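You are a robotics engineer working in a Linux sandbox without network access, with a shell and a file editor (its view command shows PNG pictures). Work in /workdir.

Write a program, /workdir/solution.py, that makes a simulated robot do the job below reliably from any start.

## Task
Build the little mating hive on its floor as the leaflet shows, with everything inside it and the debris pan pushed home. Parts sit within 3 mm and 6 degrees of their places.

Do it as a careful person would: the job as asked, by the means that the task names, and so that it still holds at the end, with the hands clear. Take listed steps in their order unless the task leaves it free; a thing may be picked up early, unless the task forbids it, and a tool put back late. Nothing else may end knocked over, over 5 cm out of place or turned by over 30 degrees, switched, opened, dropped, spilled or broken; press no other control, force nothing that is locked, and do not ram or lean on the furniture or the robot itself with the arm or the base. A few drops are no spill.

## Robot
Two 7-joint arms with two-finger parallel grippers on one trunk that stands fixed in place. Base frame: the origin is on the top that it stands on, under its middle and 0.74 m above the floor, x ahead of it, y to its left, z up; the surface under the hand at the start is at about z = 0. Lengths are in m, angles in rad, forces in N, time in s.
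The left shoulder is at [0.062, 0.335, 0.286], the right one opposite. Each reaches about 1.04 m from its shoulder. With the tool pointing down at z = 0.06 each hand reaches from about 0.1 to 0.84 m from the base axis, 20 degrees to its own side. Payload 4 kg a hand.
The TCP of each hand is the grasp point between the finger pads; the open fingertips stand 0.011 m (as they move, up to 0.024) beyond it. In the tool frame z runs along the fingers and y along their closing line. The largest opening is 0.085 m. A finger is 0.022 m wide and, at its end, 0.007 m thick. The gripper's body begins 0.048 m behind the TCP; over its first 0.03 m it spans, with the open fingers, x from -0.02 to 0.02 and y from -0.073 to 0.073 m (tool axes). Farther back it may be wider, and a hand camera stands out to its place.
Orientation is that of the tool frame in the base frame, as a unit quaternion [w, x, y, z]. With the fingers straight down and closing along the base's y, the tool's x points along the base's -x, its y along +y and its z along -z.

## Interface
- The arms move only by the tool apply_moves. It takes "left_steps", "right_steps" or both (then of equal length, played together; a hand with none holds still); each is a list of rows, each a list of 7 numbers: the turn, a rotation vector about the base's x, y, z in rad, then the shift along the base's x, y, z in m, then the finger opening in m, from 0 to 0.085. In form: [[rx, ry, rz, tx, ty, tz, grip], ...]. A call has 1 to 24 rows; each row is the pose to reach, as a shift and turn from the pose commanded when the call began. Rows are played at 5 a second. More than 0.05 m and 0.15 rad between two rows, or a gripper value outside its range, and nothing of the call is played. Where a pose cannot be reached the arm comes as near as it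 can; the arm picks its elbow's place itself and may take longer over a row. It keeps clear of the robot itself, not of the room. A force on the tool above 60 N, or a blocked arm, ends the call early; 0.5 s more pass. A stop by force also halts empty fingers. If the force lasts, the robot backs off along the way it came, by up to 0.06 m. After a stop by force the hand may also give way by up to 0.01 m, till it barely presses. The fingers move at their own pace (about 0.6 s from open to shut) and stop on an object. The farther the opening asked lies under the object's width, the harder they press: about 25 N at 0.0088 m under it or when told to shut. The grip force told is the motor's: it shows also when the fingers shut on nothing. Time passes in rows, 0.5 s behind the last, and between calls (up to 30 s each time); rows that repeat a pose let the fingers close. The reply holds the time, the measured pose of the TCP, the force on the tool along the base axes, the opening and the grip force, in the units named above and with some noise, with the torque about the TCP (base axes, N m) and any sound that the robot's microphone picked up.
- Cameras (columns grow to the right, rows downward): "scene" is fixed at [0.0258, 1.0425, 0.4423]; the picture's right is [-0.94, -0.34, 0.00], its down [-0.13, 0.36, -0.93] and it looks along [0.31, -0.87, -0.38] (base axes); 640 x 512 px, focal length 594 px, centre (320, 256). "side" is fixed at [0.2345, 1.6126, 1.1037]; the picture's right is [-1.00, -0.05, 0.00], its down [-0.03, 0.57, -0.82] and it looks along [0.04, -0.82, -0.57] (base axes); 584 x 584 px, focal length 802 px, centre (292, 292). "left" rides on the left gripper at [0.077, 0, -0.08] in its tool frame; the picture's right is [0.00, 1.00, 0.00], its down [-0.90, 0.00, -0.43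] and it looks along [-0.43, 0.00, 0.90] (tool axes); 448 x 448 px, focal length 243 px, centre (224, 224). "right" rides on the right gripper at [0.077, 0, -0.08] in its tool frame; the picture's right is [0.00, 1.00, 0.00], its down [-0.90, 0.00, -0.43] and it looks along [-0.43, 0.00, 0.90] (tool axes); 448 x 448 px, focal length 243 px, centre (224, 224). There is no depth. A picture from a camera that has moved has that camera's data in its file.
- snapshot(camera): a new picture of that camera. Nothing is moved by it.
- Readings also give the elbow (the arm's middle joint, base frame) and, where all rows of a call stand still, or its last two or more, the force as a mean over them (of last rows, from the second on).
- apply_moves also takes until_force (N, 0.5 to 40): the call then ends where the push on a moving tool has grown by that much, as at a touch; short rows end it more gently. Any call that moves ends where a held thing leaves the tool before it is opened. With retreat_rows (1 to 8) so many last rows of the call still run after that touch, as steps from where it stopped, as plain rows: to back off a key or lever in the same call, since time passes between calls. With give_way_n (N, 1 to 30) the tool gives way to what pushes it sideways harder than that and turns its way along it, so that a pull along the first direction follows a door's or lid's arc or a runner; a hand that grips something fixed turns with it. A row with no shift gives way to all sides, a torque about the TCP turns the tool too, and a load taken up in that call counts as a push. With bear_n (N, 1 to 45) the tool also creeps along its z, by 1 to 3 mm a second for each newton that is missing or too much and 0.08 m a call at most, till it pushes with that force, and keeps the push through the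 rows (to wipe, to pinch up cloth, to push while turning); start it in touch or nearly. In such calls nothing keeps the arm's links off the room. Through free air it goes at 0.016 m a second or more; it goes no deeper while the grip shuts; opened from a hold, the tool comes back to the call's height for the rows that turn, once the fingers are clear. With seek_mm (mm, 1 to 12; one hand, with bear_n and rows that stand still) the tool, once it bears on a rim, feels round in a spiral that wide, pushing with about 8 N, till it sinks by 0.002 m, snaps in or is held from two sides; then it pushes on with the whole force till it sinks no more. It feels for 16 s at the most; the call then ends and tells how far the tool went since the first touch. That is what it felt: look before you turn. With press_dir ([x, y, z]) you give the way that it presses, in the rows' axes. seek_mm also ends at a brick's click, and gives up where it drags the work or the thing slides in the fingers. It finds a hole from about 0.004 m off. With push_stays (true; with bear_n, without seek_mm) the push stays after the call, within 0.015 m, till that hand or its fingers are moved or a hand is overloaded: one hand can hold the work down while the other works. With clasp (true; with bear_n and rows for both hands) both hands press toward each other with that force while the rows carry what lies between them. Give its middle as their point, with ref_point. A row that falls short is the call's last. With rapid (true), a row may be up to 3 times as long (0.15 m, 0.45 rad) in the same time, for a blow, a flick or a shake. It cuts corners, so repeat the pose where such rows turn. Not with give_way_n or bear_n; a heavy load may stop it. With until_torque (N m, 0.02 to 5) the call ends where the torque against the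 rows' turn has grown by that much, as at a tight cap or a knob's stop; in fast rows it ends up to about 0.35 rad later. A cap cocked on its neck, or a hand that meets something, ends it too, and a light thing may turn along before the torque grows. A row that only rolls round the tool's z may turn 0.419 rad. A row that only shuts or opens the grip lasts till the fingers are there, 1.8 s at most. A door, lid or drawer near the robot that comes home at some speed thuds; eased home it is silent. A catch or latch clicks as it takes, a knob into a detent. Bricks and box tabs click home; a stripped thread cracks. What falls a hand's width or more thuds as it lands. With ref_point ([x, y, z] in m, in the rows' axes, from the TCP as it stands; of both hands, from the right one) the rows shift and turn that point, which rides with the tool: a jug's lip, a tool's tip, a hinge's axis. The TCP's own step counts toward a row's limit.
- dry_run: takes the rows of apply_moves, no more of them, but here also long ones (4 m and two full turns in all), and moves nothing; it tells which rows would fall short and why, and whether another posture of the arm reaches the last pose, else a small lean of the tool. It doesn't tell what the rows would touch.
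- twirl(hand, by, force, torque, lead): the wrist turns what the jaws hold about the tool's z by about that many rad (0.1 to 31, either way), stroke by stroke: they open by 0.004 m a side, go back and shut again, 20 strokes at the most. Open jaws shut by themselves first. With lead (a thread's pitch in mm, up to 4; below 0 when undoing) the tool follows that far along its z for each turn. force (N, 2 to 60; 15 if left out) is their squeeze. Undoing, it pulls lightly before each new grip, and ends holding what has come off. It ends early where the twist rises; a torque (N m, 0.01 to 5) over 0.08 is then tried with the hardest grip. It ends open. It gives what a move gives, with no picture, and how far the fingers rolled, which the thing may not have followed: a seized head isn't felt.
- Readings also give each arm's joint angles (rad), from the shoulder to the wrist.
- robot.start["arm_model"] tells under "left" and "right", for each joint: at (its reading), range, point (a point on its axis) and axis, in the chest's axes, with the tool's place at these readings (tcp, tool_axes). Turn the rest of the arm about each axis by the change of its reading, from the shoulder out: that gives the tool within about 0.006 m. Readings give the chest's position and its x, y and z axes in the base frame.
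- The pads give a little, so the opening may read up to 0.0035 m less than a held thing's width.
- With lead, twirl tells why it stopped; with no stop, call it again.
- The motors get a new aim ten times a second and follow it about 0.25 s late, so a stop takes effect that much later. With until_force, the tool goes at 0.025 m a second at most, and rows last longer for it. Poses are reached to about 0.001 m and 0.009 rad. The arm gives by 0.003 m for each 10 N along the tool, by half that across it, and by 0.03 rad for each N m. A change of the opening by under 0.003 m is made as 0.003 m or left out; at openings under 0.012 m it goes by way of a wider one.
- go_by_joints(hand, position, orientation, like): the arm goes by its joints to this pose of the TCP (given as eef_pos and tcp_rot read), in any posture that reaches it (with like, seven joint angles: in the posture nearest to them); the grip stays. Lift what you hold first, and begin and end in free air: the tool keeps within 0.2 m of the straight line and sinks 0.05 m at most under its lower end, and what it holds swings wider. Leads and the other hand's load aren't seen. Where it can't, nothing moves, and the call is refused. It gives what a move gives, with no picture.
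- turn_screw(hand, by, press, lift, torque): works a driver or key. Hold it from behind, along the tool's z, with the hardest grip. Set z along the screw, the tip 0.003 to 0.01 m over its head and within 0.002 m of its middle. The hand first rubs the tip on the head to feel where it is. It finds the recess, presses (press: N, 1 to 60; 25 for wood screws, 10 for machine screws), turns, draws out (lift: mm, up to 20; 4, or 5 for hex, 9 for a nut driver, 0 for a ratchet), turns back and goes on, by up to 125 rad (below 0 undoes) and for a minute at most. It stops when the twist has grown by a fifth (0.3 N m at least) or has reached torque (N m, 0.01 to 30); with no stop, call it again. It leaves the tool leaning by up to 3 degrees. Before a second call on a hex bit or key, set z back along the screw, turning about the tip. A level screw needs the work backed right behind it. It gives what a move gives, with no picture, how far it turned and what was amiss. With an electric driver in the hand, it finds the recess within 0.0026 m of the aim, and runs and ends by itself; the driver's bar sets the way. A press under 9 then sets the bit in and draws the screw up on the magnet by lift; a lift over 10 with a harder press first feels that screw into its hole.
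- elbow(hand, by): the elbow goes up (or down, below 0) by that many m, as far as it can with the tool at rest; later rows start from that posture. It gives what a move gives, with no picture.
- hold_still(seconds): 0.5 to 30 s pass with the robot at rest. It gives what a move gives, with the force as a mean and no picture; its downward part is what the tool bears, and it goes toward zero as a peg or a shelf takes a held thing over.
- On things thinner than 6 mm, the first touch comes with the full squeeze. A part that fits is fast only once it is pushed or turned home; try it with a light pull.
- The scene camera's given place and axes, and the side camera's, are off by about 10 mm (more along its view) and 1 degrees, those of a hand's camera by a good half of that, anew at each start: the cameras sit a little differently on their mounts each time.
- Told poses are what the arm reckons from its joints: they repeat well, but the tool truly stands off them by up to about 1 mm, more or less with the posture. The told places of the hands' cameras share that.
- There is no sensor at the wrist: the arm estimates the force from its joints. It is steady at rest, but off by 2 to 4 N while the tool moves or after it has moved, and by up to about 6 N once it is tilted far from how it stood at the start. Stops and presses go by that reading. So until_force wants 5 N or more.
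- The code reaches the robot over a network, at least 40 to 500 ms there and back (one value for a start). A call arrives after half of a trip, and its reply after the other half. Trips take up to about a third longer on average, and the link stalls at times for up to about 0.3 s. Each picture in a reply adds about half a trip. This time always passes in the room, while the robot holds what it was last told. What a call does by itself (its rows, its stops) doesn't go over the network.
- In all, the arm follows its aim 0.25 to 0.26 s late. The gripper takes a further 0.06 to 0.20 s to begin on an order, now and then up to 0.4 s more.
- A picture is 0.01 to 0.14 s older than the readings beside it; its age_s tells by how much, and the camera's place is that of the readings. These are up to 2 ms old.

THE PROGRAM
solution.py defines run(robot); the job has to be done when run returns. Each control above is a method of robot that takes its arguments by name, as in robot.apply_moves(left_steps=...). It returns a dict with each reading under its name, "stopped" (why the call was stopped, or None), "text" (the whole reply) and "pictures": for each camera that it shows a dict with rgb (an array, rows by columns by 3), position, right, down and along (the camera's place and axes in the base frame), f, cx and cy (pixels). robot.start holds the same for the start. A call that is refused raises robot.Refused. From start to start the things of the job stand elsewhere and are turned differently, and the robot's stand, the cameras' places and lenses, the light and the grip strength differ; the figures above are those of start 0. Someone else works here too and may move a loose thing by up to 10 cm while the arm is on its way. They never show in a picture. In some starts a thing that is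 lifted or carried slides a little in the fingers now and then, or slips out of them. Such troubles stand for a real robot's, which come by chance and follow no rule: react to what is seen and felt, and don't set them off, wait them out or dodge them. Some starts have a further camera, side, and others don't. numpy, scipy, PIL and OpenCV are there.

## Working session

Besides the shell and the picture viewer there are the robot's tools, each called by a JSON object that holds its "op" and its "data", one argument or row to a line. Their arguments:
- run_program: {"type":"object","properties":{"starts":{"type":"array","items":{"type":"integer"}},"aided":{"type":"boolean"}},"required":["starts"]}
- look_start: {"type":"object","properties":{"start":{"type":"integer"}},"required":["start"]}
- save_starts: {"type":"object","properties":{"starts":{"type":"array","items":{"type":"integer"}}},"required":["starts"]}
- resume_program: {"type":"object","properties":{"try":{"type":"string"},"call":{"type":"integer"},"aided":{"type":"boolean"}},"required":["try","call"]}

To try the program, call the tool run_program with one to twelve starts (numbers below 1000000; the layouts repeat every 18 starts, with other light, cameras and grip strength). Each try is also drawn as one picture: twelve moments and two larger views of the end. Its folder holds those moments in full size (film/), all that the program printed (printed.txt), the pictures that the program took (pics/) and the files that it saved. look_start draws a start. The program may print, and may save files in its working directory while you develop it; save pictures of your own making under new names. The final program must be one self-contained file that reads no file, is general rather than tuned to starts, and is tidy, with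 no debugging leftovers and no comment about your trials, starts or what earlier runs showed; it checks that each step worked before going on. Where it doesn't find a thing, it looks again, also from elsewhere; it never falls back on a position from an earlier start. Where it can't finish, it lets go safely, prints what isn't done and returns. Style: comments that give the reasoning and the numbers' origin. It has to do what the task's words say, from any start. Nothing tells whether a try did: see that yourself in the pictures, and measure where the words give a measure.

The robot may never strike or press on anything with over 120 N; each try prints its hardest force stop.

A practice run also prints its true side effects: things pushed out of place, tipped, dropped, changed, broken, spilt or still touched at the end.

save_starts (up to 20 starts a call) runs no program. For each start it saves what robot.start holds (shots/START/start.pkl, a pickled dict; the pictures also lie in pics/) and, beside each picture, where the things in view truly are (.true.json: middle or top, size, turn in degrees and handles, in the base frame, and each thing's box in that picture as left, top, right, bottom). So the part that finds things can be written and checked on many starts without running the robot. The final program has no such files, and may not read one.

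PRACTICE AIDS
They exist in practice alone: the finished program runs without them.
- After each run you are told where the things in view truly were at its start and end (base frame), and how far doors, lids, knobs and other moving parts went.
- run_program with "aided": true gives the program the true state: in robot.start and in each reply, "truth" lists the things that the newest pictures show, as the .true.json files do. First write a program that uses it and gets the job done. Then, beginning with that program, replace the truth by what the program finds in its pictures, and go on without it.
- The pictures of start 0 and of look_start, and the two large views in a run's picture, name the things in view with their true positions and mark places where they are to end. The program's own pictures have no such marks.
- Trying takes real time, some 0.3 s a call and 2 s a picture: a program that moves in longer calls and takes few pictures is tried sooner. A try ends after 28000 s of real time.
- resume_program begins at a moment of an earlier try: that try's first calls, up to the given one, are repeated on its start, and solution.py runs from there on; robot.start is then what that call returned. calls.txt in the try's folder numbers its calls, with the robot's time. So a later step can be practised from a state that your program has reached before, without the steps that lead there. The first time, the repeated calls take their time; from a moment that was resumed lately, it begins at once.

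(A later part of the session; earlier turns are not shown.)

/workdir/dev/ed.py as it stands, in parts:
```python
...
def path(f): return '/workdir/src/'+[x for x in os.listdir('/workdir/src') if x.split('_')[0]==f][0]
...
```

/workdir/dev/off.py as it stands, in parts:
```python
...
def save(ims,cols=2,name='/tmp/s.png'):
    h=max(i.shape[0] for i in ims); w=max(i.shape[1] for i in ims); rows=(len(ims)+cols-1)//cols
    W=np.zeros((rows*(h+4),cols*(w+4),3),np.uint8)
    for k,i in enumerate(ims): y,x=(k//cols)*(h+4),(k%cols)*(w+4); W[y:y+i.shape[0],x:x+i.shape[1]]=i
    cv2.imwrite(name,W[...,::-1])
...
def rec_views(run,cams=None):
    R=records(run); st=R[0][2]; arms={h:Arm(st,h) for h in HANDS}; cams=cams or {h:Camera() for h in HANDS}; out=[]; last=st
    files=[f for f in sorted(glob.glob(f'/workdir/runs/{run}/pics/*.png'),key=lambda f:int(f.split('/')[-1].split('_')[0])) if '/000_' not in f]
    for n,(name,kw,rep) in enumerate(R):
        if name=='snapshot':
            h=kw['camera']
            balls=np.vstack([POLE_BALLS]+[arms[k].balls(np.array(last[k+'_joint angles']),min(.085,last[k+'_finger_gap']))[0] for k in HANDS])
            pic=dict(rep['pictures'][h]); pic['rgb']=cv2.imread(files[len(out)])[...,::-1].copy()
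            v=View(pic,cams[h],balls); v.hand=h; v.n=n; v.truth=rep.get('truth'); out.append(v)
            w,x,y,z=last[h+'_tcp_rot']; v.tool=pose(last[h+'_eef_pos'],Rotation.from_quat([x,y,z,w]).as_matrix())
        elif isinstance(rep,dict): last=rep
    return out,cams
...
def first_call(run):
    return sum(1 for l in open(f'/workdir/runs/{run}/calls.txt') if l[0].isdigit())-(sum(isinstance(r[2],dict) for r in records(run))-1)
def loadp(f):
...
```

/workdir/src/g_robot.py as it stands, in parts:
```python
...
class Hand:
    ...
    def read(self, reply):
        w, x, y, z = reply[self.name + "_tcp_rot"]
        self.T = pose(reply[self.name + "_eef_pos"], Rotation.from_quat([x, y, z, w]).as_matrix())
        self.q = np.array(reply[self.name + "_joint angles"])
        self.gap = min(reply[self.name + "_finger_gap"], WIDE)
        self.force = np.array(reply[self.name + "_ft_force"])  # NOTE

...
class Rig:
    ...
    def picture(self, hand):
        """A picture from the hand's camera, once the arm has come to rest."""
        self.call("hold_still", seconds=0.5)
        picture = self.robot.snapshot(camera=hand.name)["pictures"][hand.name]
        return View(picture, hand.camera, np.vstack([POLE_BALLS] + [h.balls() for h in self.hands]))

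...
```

View /workdir/runs/029_start118/film.png

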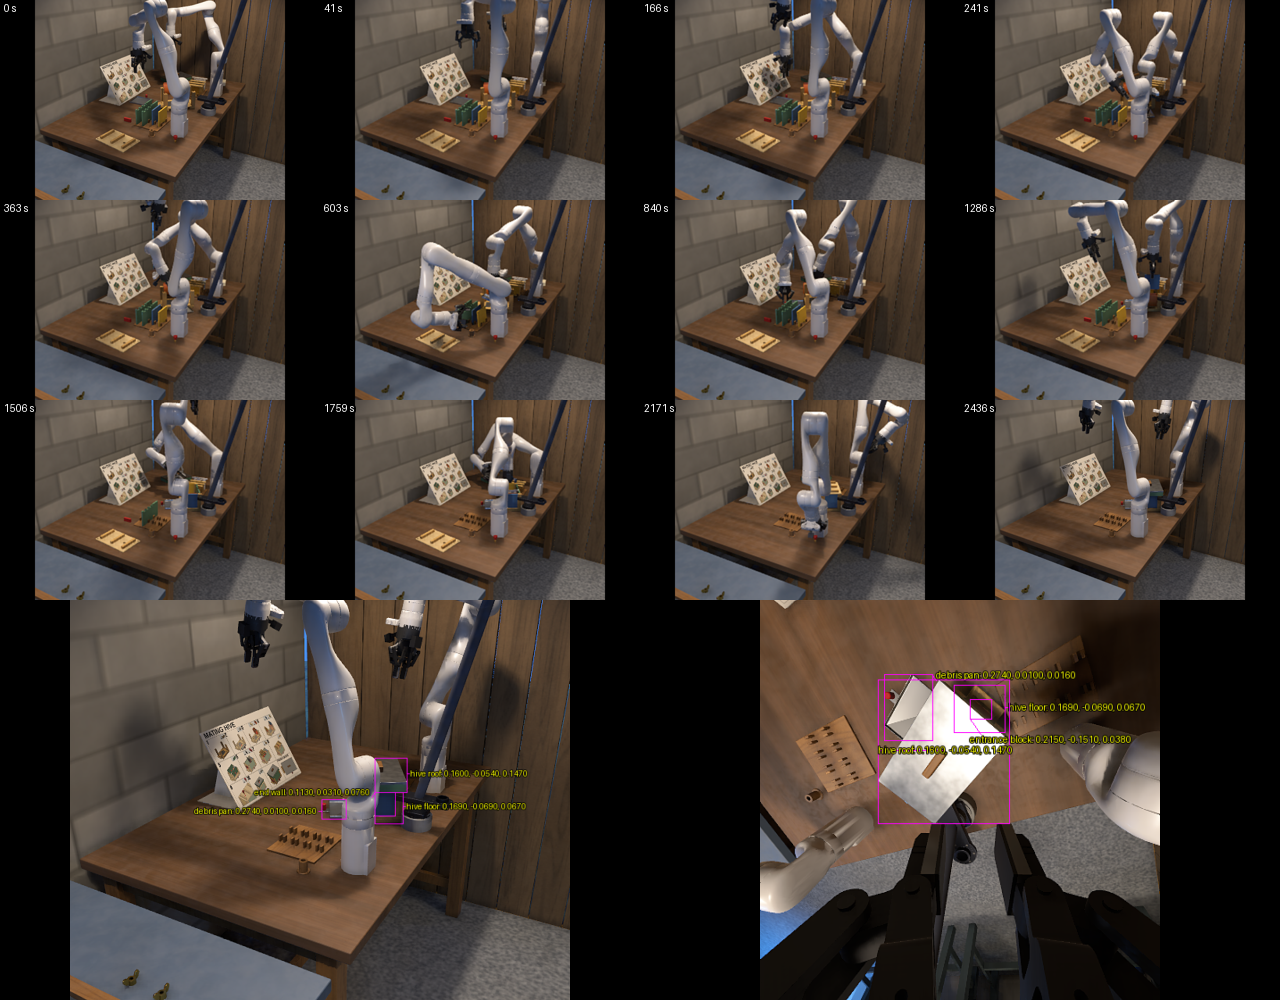

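```bash
cd /workdir; ls runs/029_start118/pics | grep png | sed -n 1,110p | tr '\n' ' '; echo; sed -n 255,420p runs/029_start118/calls.txt | awk '{printf "%s:%s ", $1, substr($4,1,4)}'; echo; cat runs/029_start118/pics/$(ls runs/029_start118/pics | grep json | sed -n 20p); cat dev/off.py | head -70
```

```text
000_left.png 000_right.png 000_scene.png 000_side.png 009_left.png 013_left.png 017_left.png 021_left.png 024_right.png 028_right.png 032_right.png 036_right.png 040_left.png 044_left.png 049_right.png 053_right.png 060_right.png 063_right.png 070_right.png 078_right.png 080_left.png 089_right.png 094_right.png 098_right.png 1002_left.png 1008_left.png 1014_left.png 1016_right.png 1020_left.png 1022_right.png 1032_left.png 1034_right.png 1040_left.png 1042_right.png 1048_left.png 104_right.png 1051_left.png 1058_left.png 1064_left.png 1066_right.png 1070_left.png 1072_right.png 1077_right.png 107_left.png 1087_left.png 1089_right.png 1095_left.png 1097_right.png 1103_left.png 1107_left.png 1113_left.png 1122_left.png 1124_right.png 1128_left.png 1130_right.png 1140_left.png 1142_right.png 1149_left.png 1151_right.png 1156_right.png 1159_right.png 1169_right.png 1172_right.png 1176_right.png 1179_right.png 1182_left.png 1187_right.png 1190_right.png 1196_right.png 119_right.png 1204_right.png 1206_left.png 1210_right.png 1212_left.png 1215_left.png 121_left.png 1226_right.png 1228_left.png 1235_right.png 1237_left.png 130_right.png 132_left.png 142_right.png 144_left.png 148_left.png 153_right.png 156_right.png 160_right.png 163_right.png 169_right.png 172_right.png 184_right.png 192_left.png 198_right.png 202_right.png 205_right.png 212_right.png 215_right.png 222_right.png 227_right.png 229_left.png 238_right.png 247_right.png 249_left.png 255_right.png 258_right.png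 269_right.png 272_right.png 275_right.png 279_right.png 
255:appl 256:hold 257:snap 258:appl 259:appl 260:appl 261:appl 262:hold 263:snap 264:go_b 265:go_b 266:hold 267:snap 268:appl 269:appl 270:appl 271:appl 272:appl 273:appl 274:hold 275:snap 276:appl 277:go_b 278:go_b 279:appl 280:hold 281:snap 282:appl 283:hold 284:snap 285:appl 286:appl 287:appl 288:appl 289:hold 290:snap 291:go_b 292:go_b 293:go_b 294:hold 295:snap 296:hold 297:snap 298:appl 299:appl 300:appl 301:appl 302:appl 303:appl 304:hold 305:snap 306:appl 307:go_b 308:appl 309:hold 310:snap 311:appl 312:hold 313:snap 314:appl 315:appl 316:go_b 317:hold 318:snap 319:hold 320:snap 321:appl 322:appl 323:appl 324:appl 325:appl 326:appl 327:appl 328:appl 329:appl 330:hold 331:snap 332:hold 333:snap 334:appl 335:appl 336:appl 337:appl 338:appl 339:appl 340:go_b 341:appl 342:hold 343:snap 344:appl 345:hold 346:snap 347:appl 348:appl 349:go_b 350:hold 351:snap 352:hold 353:snap 354:appl 355:appl 356:appl 357:appl 358:appl 359:appl 360:hold 361:snap 362:hold 363:snap 364:appl 365:appl 366:appl 367:go_b 368:go_b 369:hold 370:snap 371:hold 372:snap 373:appl 374:appl 375:appl 376:appl 377:appl 378:appl 379:appl 380:hold 381:snap 382:hold 383:snap 384:appl 385:go_b 386:go_b 387:appl 388:hold 389:snap 390:appl 391:hold 392:snap 393:appl 394:appl 395:appl 396:appl 397:hold 398:snap 399:go_b 400:go_b 401:go_b 402:hold 403:snap 404:hold 405:snap 406:appl 407:appl 408:hold 409:snap 410:hold 411:snap 412:appl 413:appl 414:appl 415:appl 416:appl 417:appl 418:appl 419:appl 420:hold 
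{"position": [0.0319, 0.1205, 0.1625], "right": [-0.6347, 0.7728, 0.0021], "down": [0.6978, 0.572, 0.4312], "along": [0.332, 0.2752, -0.9023], "f": 242.6, "cx": 224.0, "cy": 224.0, "age_s": 0.025}"""offline helpers on top of the src modules"""
import sys,glob,pickle,time,os
os.environ['OMP_NUM_THREADS']='1'
for f in sorted(glob.glob('/workdir/src/*.py')): exec(compile(open(f).read(),f,'exec'))
sys.path.insert(0,'/workdir/dev')
from layouts import things as true_things
np.set_printoptions(precision=4,suppress=True,linewidth=200)
SH={'hive floor':(FLOOR,(16.5,0)),'debris pan':(PAN,(0,13.5)),'notched side wall':(SIDE_WALL,(0,0)),'entrance wall':(ENTRANCE_WALL,(0,0)),'end wall':(END_WALL,(0,0)),'wax frame':(FRAME,(0,0)),'queen excluder':(EXCLUDER,(0,0)),'feeder':(FEEDER,(0,0)),'bee candy':(CANDY,(0,0)),'crown board':(CROWN,(0,0)),'queen cell':(CELL,(0,0)),'entrance block':(BLOCK,(0,0)),'hive roof':(ROOF,(0,0))}
def from_truth(ts):
    out=[]
    for t in ts:
        sh,o=SH[t['name']]; z=t['foot_top_z'][0]
        out.append(Thing(t['name'],sh,flat(*t['centre'][:2],np.radians(t['yaw']),z)@pose((o[0]*MM,o[1]*MM,0))))
    return out
def overlay(v,scene,sc=2,box=None,mask=True,only=None):
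    im=cv2.resize(v.rgb,None,fx=sc,fy=sc,interpolation=cv2.INTER_CUBIC); im=(255*(im/255.)**0.75).astype(np.uint8)
    if mask:
        m=cv2.resize((v.robot<9).astype(np.uint8),None,fx=sc,fy=sc,interpolation=cv2.INTER_NEAREST)
        im[(m-cv2.erode(m,np.ones((3,3))))>0]=(255,0,255)
    for t in (only or scene):
        e=v.edges_of(t,scene); p=v.pixels(carry(inverse(v.T)@t.T,e[:,:3]))
        for q in p: cv2.circle(im,tuple(int(round(x)) for x in (q+.5)*sc-.5),0 if sc<3 else 1,(0,255,255),-1)
    if box: im=im[box[1]*sc:box[3]*sc,box[0]*sc:box[2]*sc]
    return im
def save(ims,cols=2,name='/tmp/s.png'):
    h=max(i.shape[0] for i in ims); w=max(i.shape[1] for i in ims); rows=(len(ims)+cols-1)//cols
    W=np.zeros((rows*(h+4),cols*(w+4),3),np.uint8)
    for k,i in enumerate(ims): y,x=(k//cols)*(h+4),(k%cols)*(w+4); W[y:y+i.shape[0],x:x+i.shape[1]]=i
    cv2.imwrite(name,W[...,::-1])
def old_views(path,layout,cams=None):
    st=pickle.load(open(f'/workdir/shots/{layout}/start.pkl','rb')); arms={h:Arm(st,h) for h in HANDS}
    cams=cams or {h:Camera() for h in HANDS}; out=[]
    for l in pickle.load(open(path,'rb')):
        balls=np.vstack([POLE_BALLS]+[arms[h].balls(np.array(l['last'][h+'_joint angles']),l['last'][h+'_finger_gap'])[0] for h in HANDS])
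        v=View(l['pic'],cams[l['hand']],balls); v.tag=l['tag']; v.hand=l['hand']; v.truth=l.get('truth'); v.tool=pose(*l['pose']); out.append(v)
    return out,cams
def groups():
    wr=Thing('wall rack',WALL_RACK,np.eye(4)); fr=Thing('frame rack',FRAME_RACK,np.eye(4))
    return wr,fr
class FakeRobot:
    class Refused(Exception): pass
    def __init__(s,st): s.start=st
ROOMS={}
def true_world(L):
    W=World(); tr=from_truth(true_things(L)); used=[]
    for t in W.things:
        c=[x for x in tr if x.shape is t.shape and x not in used]
        if c and t.on is None: t.T=c[0].T
    W.wall_rack.T=[x for x in tr if x.shape is ENTRANCE_WALL][0].T@flat(0,.066,z=-.008)
    W.frame_rack.T=[x for x in tr if x.shape is EXCLUDER][0].T@flat(-.069,0,z=-.008)
    W.scene=[t for t in W.things if t not in (W.table,W.stand,W.room,W.leaflet)]
    if os.path.exists('/workdir/dev/rooms.pkl'):
        r=pickle.load(open('/workdir/dev/rooms.pkl','rb')).get(L)
        if r is not None:
            W.room.T=r[0]; W.scene+=[W.room,W.leaflet]
            if r[1] is not None: W.stand.T=r[1]; W.scene.append(W.stand)
    return W,Rig(FakeRobot(pickle.load(open(f'/workdir/shots/{L}/start.pkl','rb'))),W)
class KinRobot:
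    """kinematics only"""
    class Refused(Exception): pass
    def __init__(s,st):
        s.start=st; s.arms={h:Arm(st,h) for h in HANDS}; s.q={h:np.array(st[h+'_joint angles']) for h in HANDS}; s.gap={h:.085 for h in HANDS}; s.n=0; s.t=0; s.log=[]; s.width=lambda h:0
    def rep(s):
        r={'stopped':None}; s.n+=1
        for h in HANDS:
            T=s.arms[h].tool(s.q[h]); x,y,z,w=Rotation.from_matrix(T[:3,:3]).as_quat()
            r.update({h+'_eef_pos':T[:3,3].tolist(),h+'_tcp_rot':[w,x,y,z],h+'_joint angles':s.q[h].tolist(),h+'_finger_gap':s.gap[h],h+'_ft_force':[0,0,0],h+'_grasp_force':0})
        return r
    def hold_still(s,seconds): s.t+=seconds; return s.rep()
    def go_by_joints(s,hand,position,orientation,like):
```

```bash
cd /workdir; cat > dev/sheet.py <<'EOF'
import sys, glob, os, cv2, numpy as np
run, a, b = sys.argv[1], int(sys.argv[2]), int(sys.argv[3]); sc = float(sys.argv[4]) if len(sys.argv) > 4 else 0.6; cols = int(sys.argv[5]) if len(sys.argv) > 5 else 6
fs = sorted((int(os.path.basename(f).split('_')[0]), f) for f in glob.glob(f'/workdir/runs/{run}/pics/*.png'))
calls = [int(l.split()[0]) for l in open(f'/workdir/runs/{run}/calls.txt') if 'snapshot' in l]
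fs = [f for n, f in fs if n > 0]
ims = []
for c, f in zip(calls, fs):
    if a <= c <= b:
        im = cv2.imread(f); im = (255 * (im / 255.) ** 0.75).astype(np.uint8); im = cv2.resize(im, None, fx=sc, fy=sc, interpolation=cv2.INTER_AREA)
        cv2.putText(im, f'{c} {os.path.basename(f)[:-4]}', (3, 14), 0, 0.45, (0, 255, 255), 1); ims.append(im)
h, w = ims[0].shape[:2]; W = np.zeros(((len(ims) + cols - 1) // cols * (h + 2), cols * (w + 2), 3), np.uint8)
for k, i in enumerate(ims): W[k // cols * (h + 2):][:h, k % cols * (w + 2):][:, :w] = i
cv2.imwrite('/tmp/s.png', W); print(len(calls), len(fs), len(ims))
EOF
python3 dev/sheet.py 029_start118 318 460 0.58 6
```

```text
262 262 32
```

View /tmp/s.png

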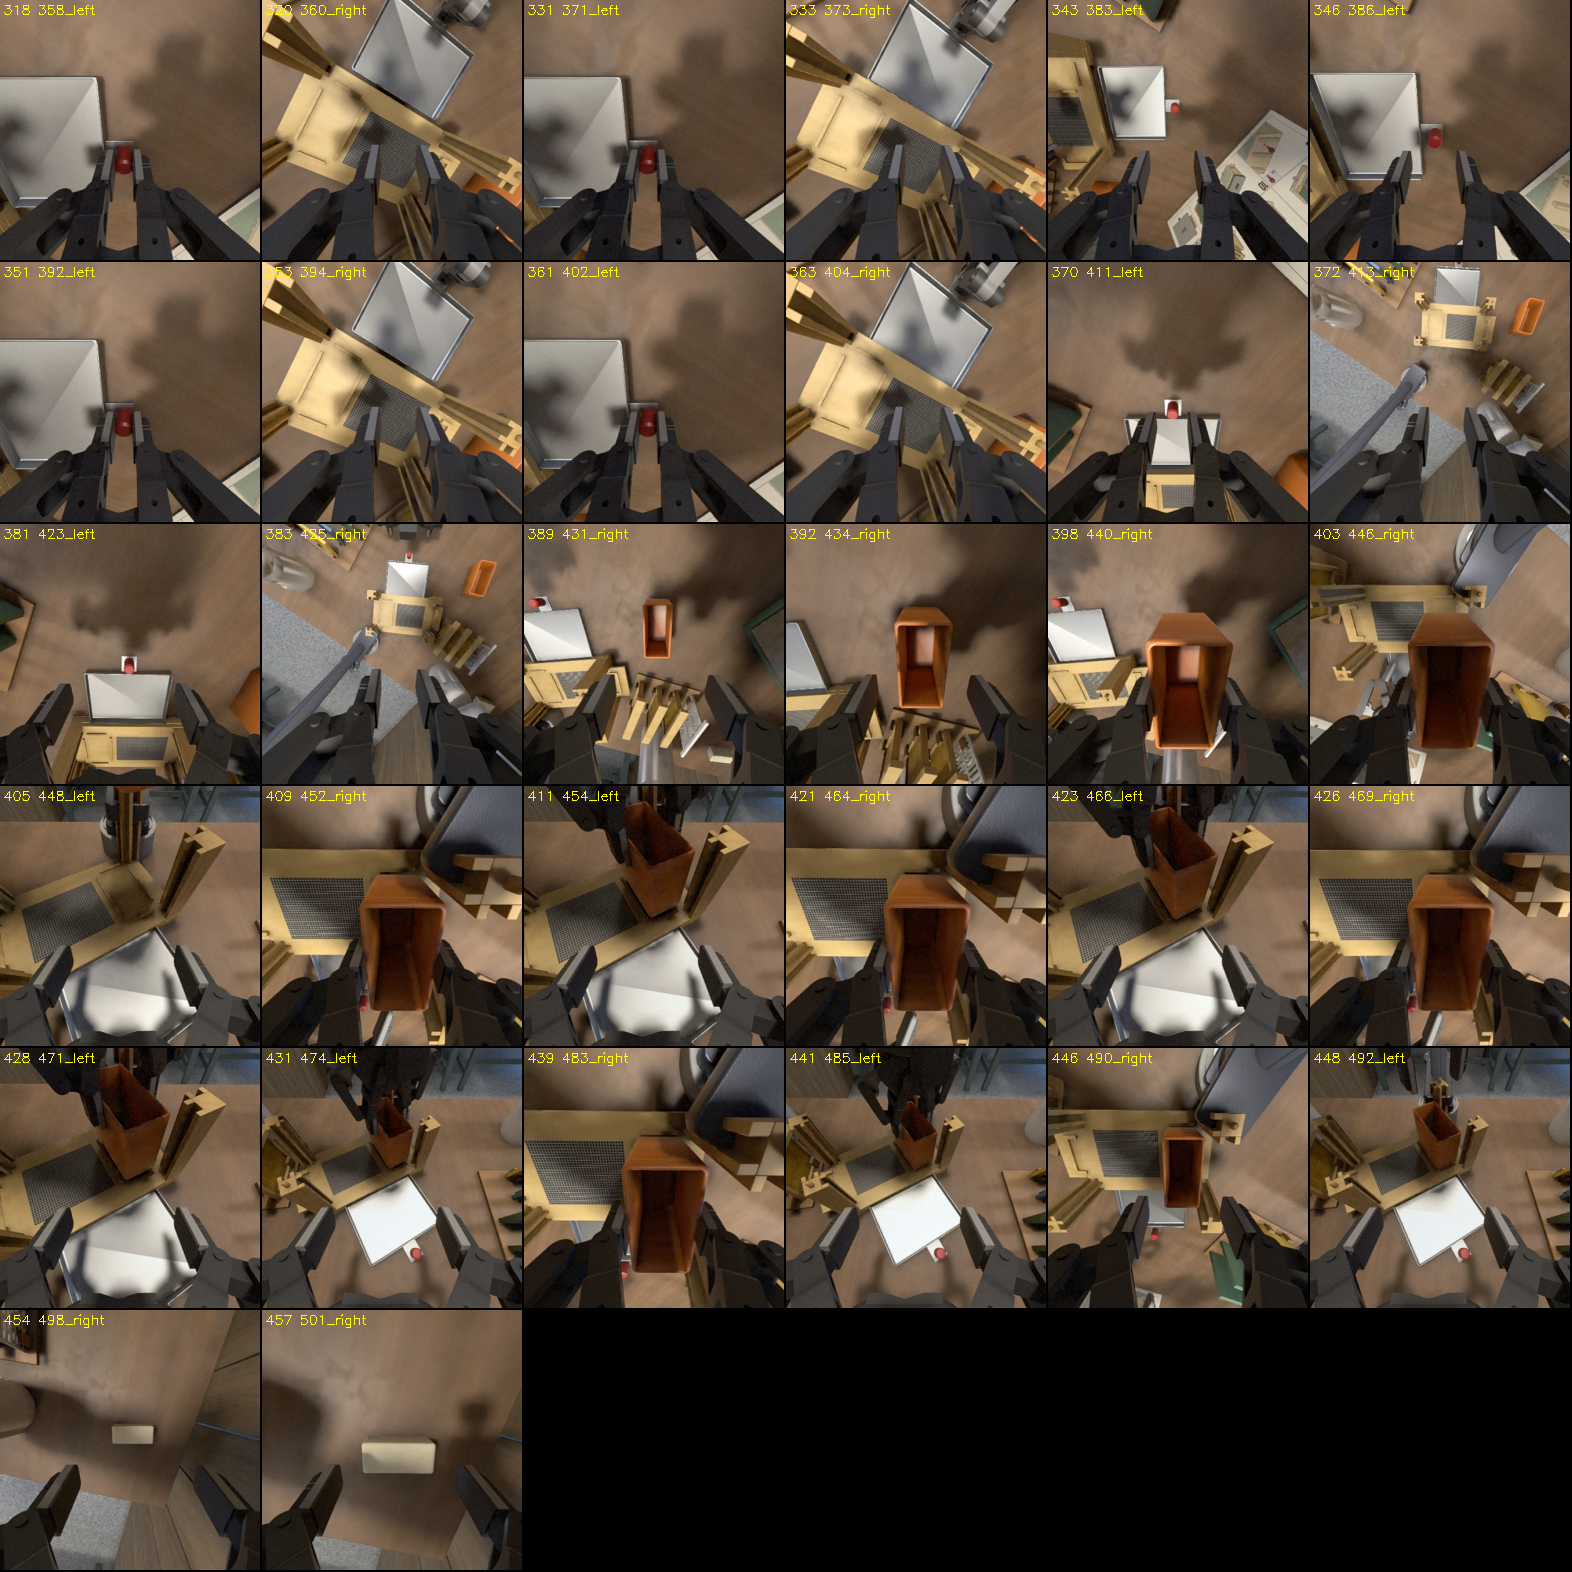

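```bash
cd /workdir; cat > /tmp/a.py <<'EOF'
exec(open('/workdir/dev/off.py').read())
import json
from PIL import Image
run='029_start118'
def pic(n,h):
    j=json.load(open(f'/workdir/runs/{run}/pics/{n:03d}_{h}.json')); j['rgb']=np.array(Image.open(f'/workdir/runs/{run}/pics/{n:03d}_{h}.png').convert('RGB')); return j
ims=[]
for n,h,box in (360,'right',(120,60,360,260)),(373,'right',(120,60,360,260)),(394,'right',(120,60,360,260)),(404,'right',(120,60,360,260)),(423,'left',(100,220,340,420)),(471,'left',(90,200,400,440)):
    im=pic(n,h)['rgb'][box[1]:box[3],box[0]:box[2]]; s=720/im.shape[1]; im=cv2.resize(im,None,fx=s,fy=s,interpolation=cv2.INTER_CUBIC); ims.append((255*(im/255.)**0.75).astype(np.uint8))
save(ims,2)
EOF
python3 /tmp/a.py
```

```text
(no output)
```

View /tmp/s.png

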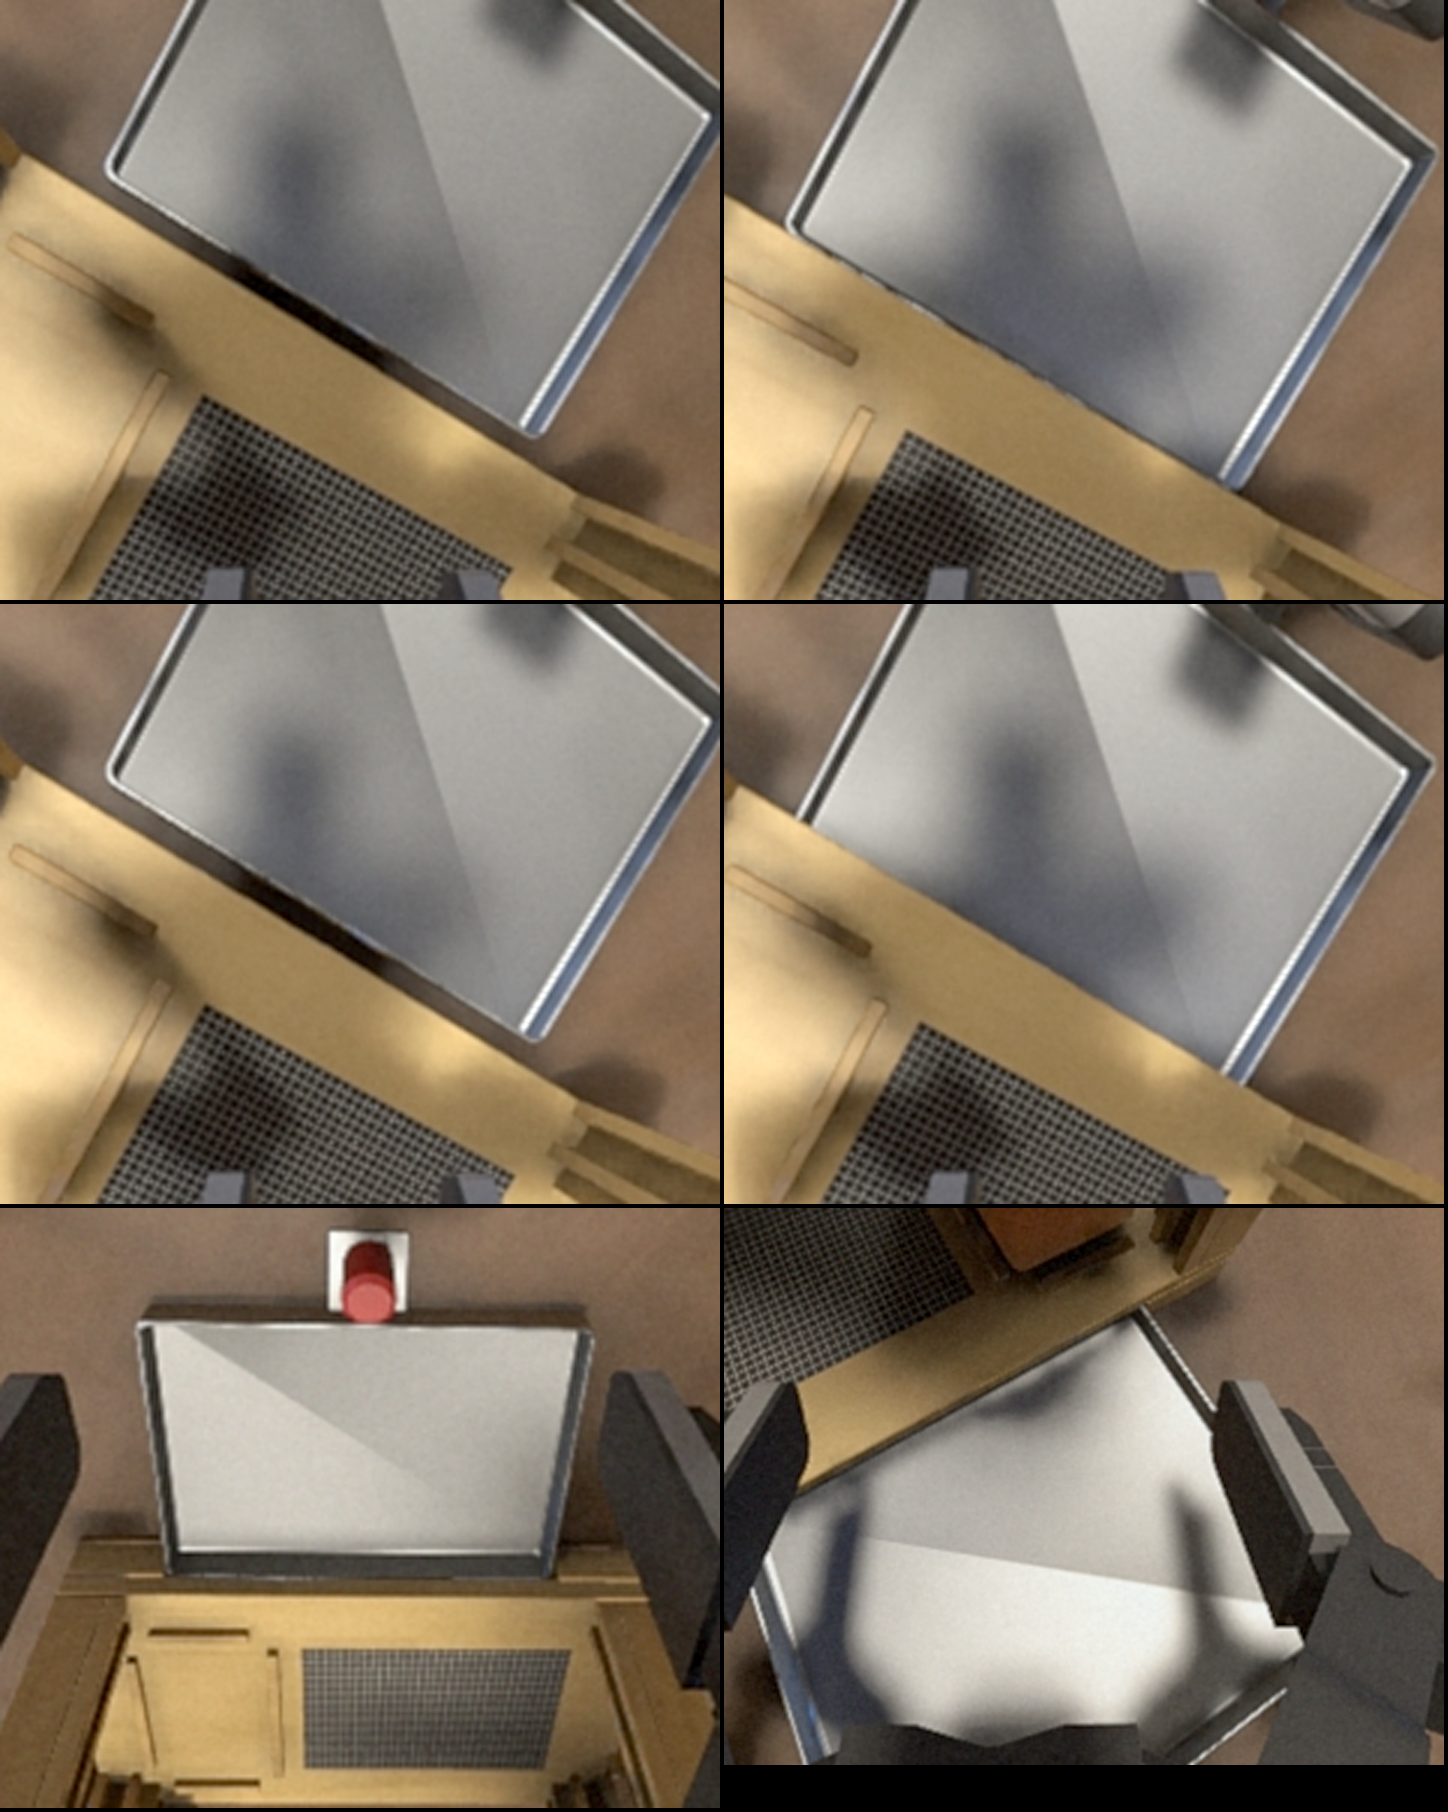

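```bash
cd /workdir; python3 dev/sheet.py 029_start118 44 313 0.45 8
```

```text
262 262 56
```

View /tmp/s.png

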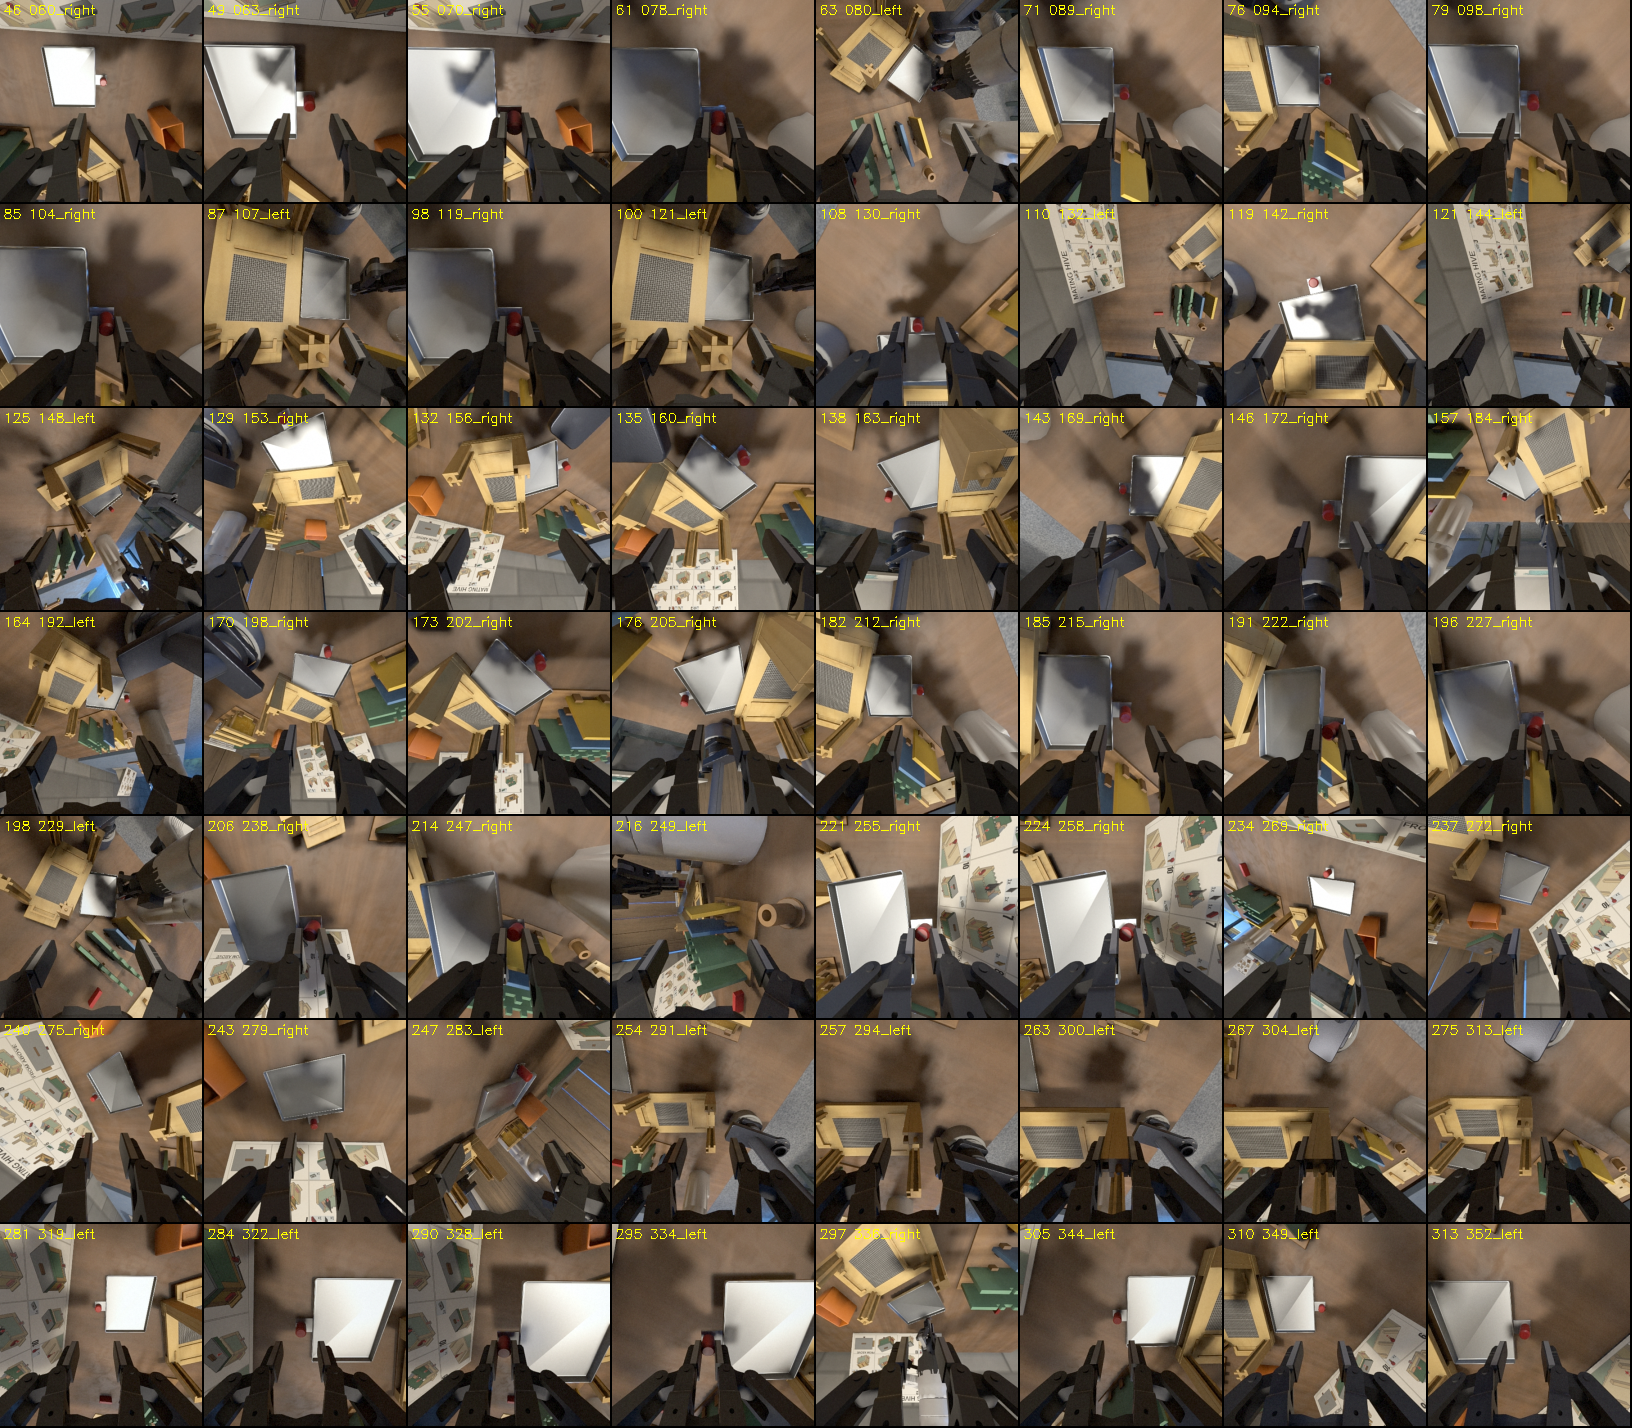

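```bash
cd /workdir; cat > /tmp/a.py <<'EOF'
exec(open('/workdir/dev/off.py').read())
import json
from PIL import Image
run='029_start118'
def pic(n,h):
    j=json.load(open(f'/workdir/runs/{run}/pics/{n:03d}_{h}.json')); j['rgb']=np.array(Image.open(f'/workdir/runs/{run}/pics/{n:03d}_{h}.png').convert('RGB')); return j
ims=[]
for n,h,box in (107,'left',(160,70,400,290)),(121,'left',(160,70,400,290)),(130,'right',(110,230,350,448)),(142,'right',(100,140,340,360)):
    im=pic(n,h)['rgb'][box[1]:box[3],box[0]:box[2]]; s=640/im.shape[1]; im=cv2.resize(im,None,fx=s,fy=s,interpolation=cv2.INTER_CUBIC); ims.append((255*(im/255.)**0.65).astype(np.uint8))
save(ims,2)
EOF
python3 /tmp/a.py; for r in runs/02[3-7]_*; do echo -n "$r: "; grep -A3 "lined up <" $r/notes.txt 2>/dev/null | grep "measure debris" | sed -E 's/.*pan (<[^>]*>).*/\1/' | tr '\n' ' '; grep "CHECK debris" $r/notes.txt | cut -c1-80 | tr '\n' ' '; echo; done
```

```text
runs/023_start10: <0.6 -112.8 4.5 yaw 0.01 tilt 0.23> <1.0 -111.4 -1.1 yaw -0.61 tilt 0.25> [116] CHECK debris pan 1.3 0.0315 [  0.6096   0.6096   0.6229 416.    ] 
runs/023_start11: 
runs/023_start12: <1.0 -112.4 5.0 yaw -0.25 tilt 0.35> <0.1 -112.0 -0.1 yaw -0.82 tilt 1.11> [163] CHECK debris pan 0.506 0.234 [  0.574    0.6465   0.3878 410.    ] 
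runs/023_start14: <0.5 -112.3 5.6 yaw -0.12 tilt 0.63> <0.6 -112.3 1.9 yaw 0.02 tilt 0.56> [121] CHECK debris pan 0.824 0.187 [  0.7132   0.7132   0.6412 472.    ] 
runs/023_start15: 
runs/023_start16: 
runs/023_start3: <-1.9 -112.1 4.4 yaw -0.20 tilt 0.27> <-0.2 -108.4 -0.6 yaw -0.41 tilt 1.97> [147] CHECK debris pan 1.32 0.458 [  0.6856   0.6856   0.7434 600.    ] 
runs/023_start4: <0.2 -115.0 4.1 yaw 0.96 tilt 0.38> <-1.3 -116.7 2.6 yaw 1.34 tilt 1.74> <0.3 -120.7 5.0 yaw -0.14 tilt 0.79> <-0.6 -111.1 3.3 yaw 0.02 tilt 0.58> <-0.0 -112.0 3.1 yaw 0.17 tilt 2.78> [293] CHECK debris pan 0.393 0.0904 [  0.7579   0.7579   0.595  422.    ] 
runs/023_start7: <0.1 -113.7 4.3 yaw 0.12 tilt 0.66> <-1.7 -116.4 2.8 yaw 1.10 tilt 0.96> [146] CHECK debris pan 0.485 0.174 [  0.5419   0.5786   0.4365 532.    ] 
runs/023_start8: 
runs/024_start12: 
runs/025_start12: 
runs/026_start10: <4.2 -106.2 6.6 yaw -0.06 tilt 0.62> <11.6 -11.9 25.1 yaw 0.25 tilt 12.29> <-1.2 -112.8 6.0 yaw 0.04 tilt 0.51> <2.8 -109.6 5.1 yaw 0.46 tilt 0.54> <1.9 -110.1 -0.9 yaw 0.20 tilt 1.27> [297] CHECK debris pan 0.712 0.237 [  0.5744   0.5744   0.5413 542.    ] 
runs/026_start11: <0.0 -112.5 4.9 yaw -0.18 tilt 0.04> <1.3 -114.2 -2.7 yaw -0.60 tilt 1.59> [117] CHECK debris pan 1.33 0.0317 [  0.6876   0.6876   0.7416 652.    ] 
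runs/026_start15: <-0.9 -110.9 5.0 yaw -0.02 tilt 0.69> <-0.4 -110.9 1.4 yaw 0.58 tilt 1.27> [146] CHECK debris pan 0.568 0.204 [  0.6499   0.6499   0.5194 538.    ] 
runs/026_start16: <-2.5 -112.9 6.5 yaw 0.11 tilt 0.15> <-1.0 -114.5 1.6 yaw 0.16 tilt 0.24> [117] CHECK debris pan 1.27 0.0919 [  0.5639   0.5903   0.4553 528.    ] 
runs/026_start20: <-2.5 -112.1 6.4 yaw -0.40 tilt 0.73> <-2.3 -112.3 -0.2 yaw 0.03 tilt 1.10> [143] CHECK debris pan 0.484 0.128 [  0.7167   0.7167   0.6259 546.    ] 
runs/026_start24: <0.9 -113.4 3.9 yaw -0.08 tilt 0.56> <1.0 -113.7 1.0 yaw -0.19 tilt 1.03> [147] CHECK debris pan 0.581 0.0946 [  0.629    0.629    0.5397 484.    ] 
runs/026_start8: <-0.1 -111.5 6.1 yaw -0.30 tilt 0.48> <0.0 -111.4 2.7 yaw 0.05 tilt 2.26> [151] CHECK debris pan 0.647 0.353 [  0.6719   0.6719   0.5018 500.    ] 
runs/027_start27: <0.0 -112.8 5.6 yaw 0.01 tilt 0.40> <0.9 -112.9 0.1 yaw -0.01 tilt 0.34> [119] CHECK debris pan 0.492 0.177 [  0.733    0.733    0.6225 578.    ] 
runs/027_start31: <-0.4 -112.7 6.2 yaw 0.23 tilt 0.26> <1.0 -113.2 1.5 yaw -0.25 tilt 1.63> [161] CHECK debris pan 1.37 0.126 [  0.6769   0.6769   0.6881 504.    ] 
runs/027_start35: <-0.1 -111.7 4.6 yaw 0.12 tilt 0.54> <0.1 -112.5 0.8 yaw 0.12 tilt 0.30> [120] CHECK debris pan 0.488 0.16 [  0.6517   0.6517   0.5905 530.    ] 
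runs/027_start36: <-1.1 -113.6 6.3 yaw 0.12 tilt 0.71> <-1.2 -112.8 1.7 yaw 0.01 tilt 1.77> [147] CHECK debris pan 0.923 0.247 [  0.6066   0.6233   0.4732 410.    ] 
runs/027_start37: <0.1 -111.6 5.7 yaw -0.07 tilt 0.06> <-0.2 -110.4 1.0 yaw 0.04 tilt 1.45> [119] CHECK debris pan 0.617 0.265 [  0.7641   0.7641   0.583  546.    ] 
runs/027_start38: <-0.0 -117.0 6.9 yaw 0.26 tilt 0.51> <-3.5 -118.0 -4.1 yaw 0.63 tilt 2.02> <0.1 -111.5 5.7 yaw -0.36 tilt 0.73> <-1.8 -114.5 2.0 yaw -0.03 tilt 1.76> [217] CHECK debris pan 0.944 0.275 [  0.6899   0.6899   0.5318 412.    ] 
runs/027_start41: <0.2 -111.4 5.3 yaw 0.31 tilt 0.07> <-4.1 -111.4 3.2 yaw 0.07 tilt 2.56> [122] CHECK debris pan 1.04 0.354 [  0.7201   0.7201   0.5669 654.    ] 
```

View /tmp/s.png

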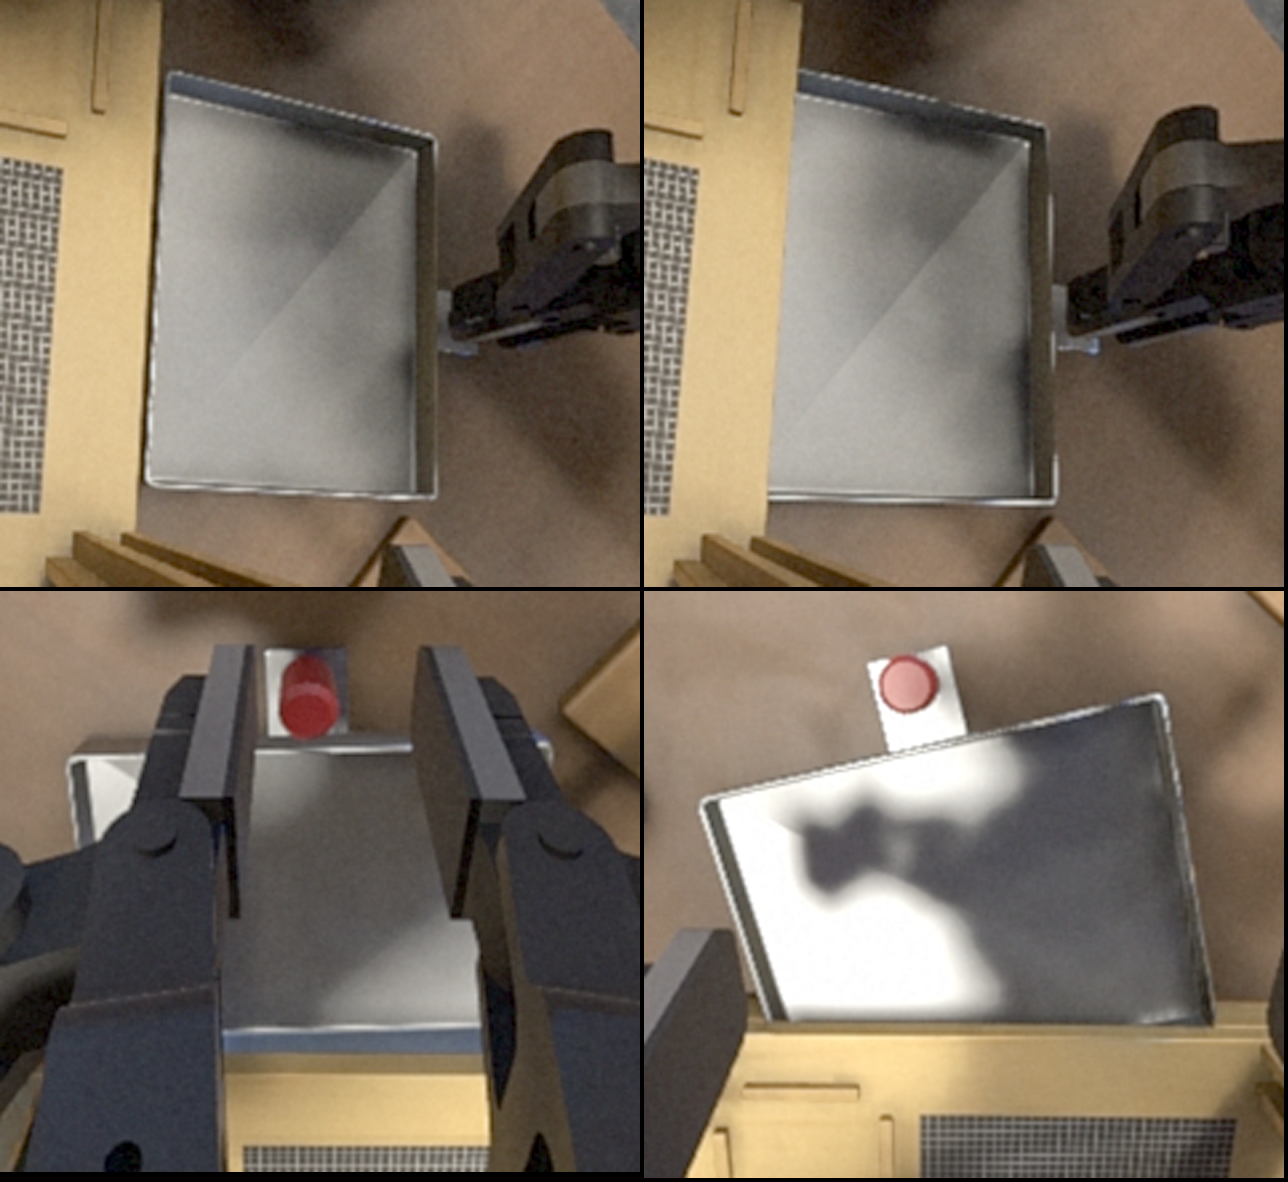

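```bash
cd /workdir; cat runs/02[3-8]_*/notes.txt | grep "CHECK" | python3 -c "
import sys,re,collections
d=collections.defaultdict(list)
for l in sys.stdin:
    m=re.match(r'\[\d+\] CHECK ([a-z ]+) ([\d.e+-]+) ([\d.e+-]+) \[(.*)\]',l)
    v=list(map(float,m[4].split())); d[m[1]].append((v[0],v[1],v[2],v[3],float(m[2])))
for k,v in d.items():
    v.sort(); print(k,len(v),' | '.join('%.2f e%.2f c%.2f L%d d%.1f'%x for x in v[:5]))
"
```

```text
Traceback (most recent call last):
  File "<string>", line 6, in <module>
    v=list(map(float,m[4].split())); d[m[1]].append((v[0],v[1],v[2],v[3],float(m[2])))
                     ~^^^
TypeError: 'NoneType' object is not subscriptable
```

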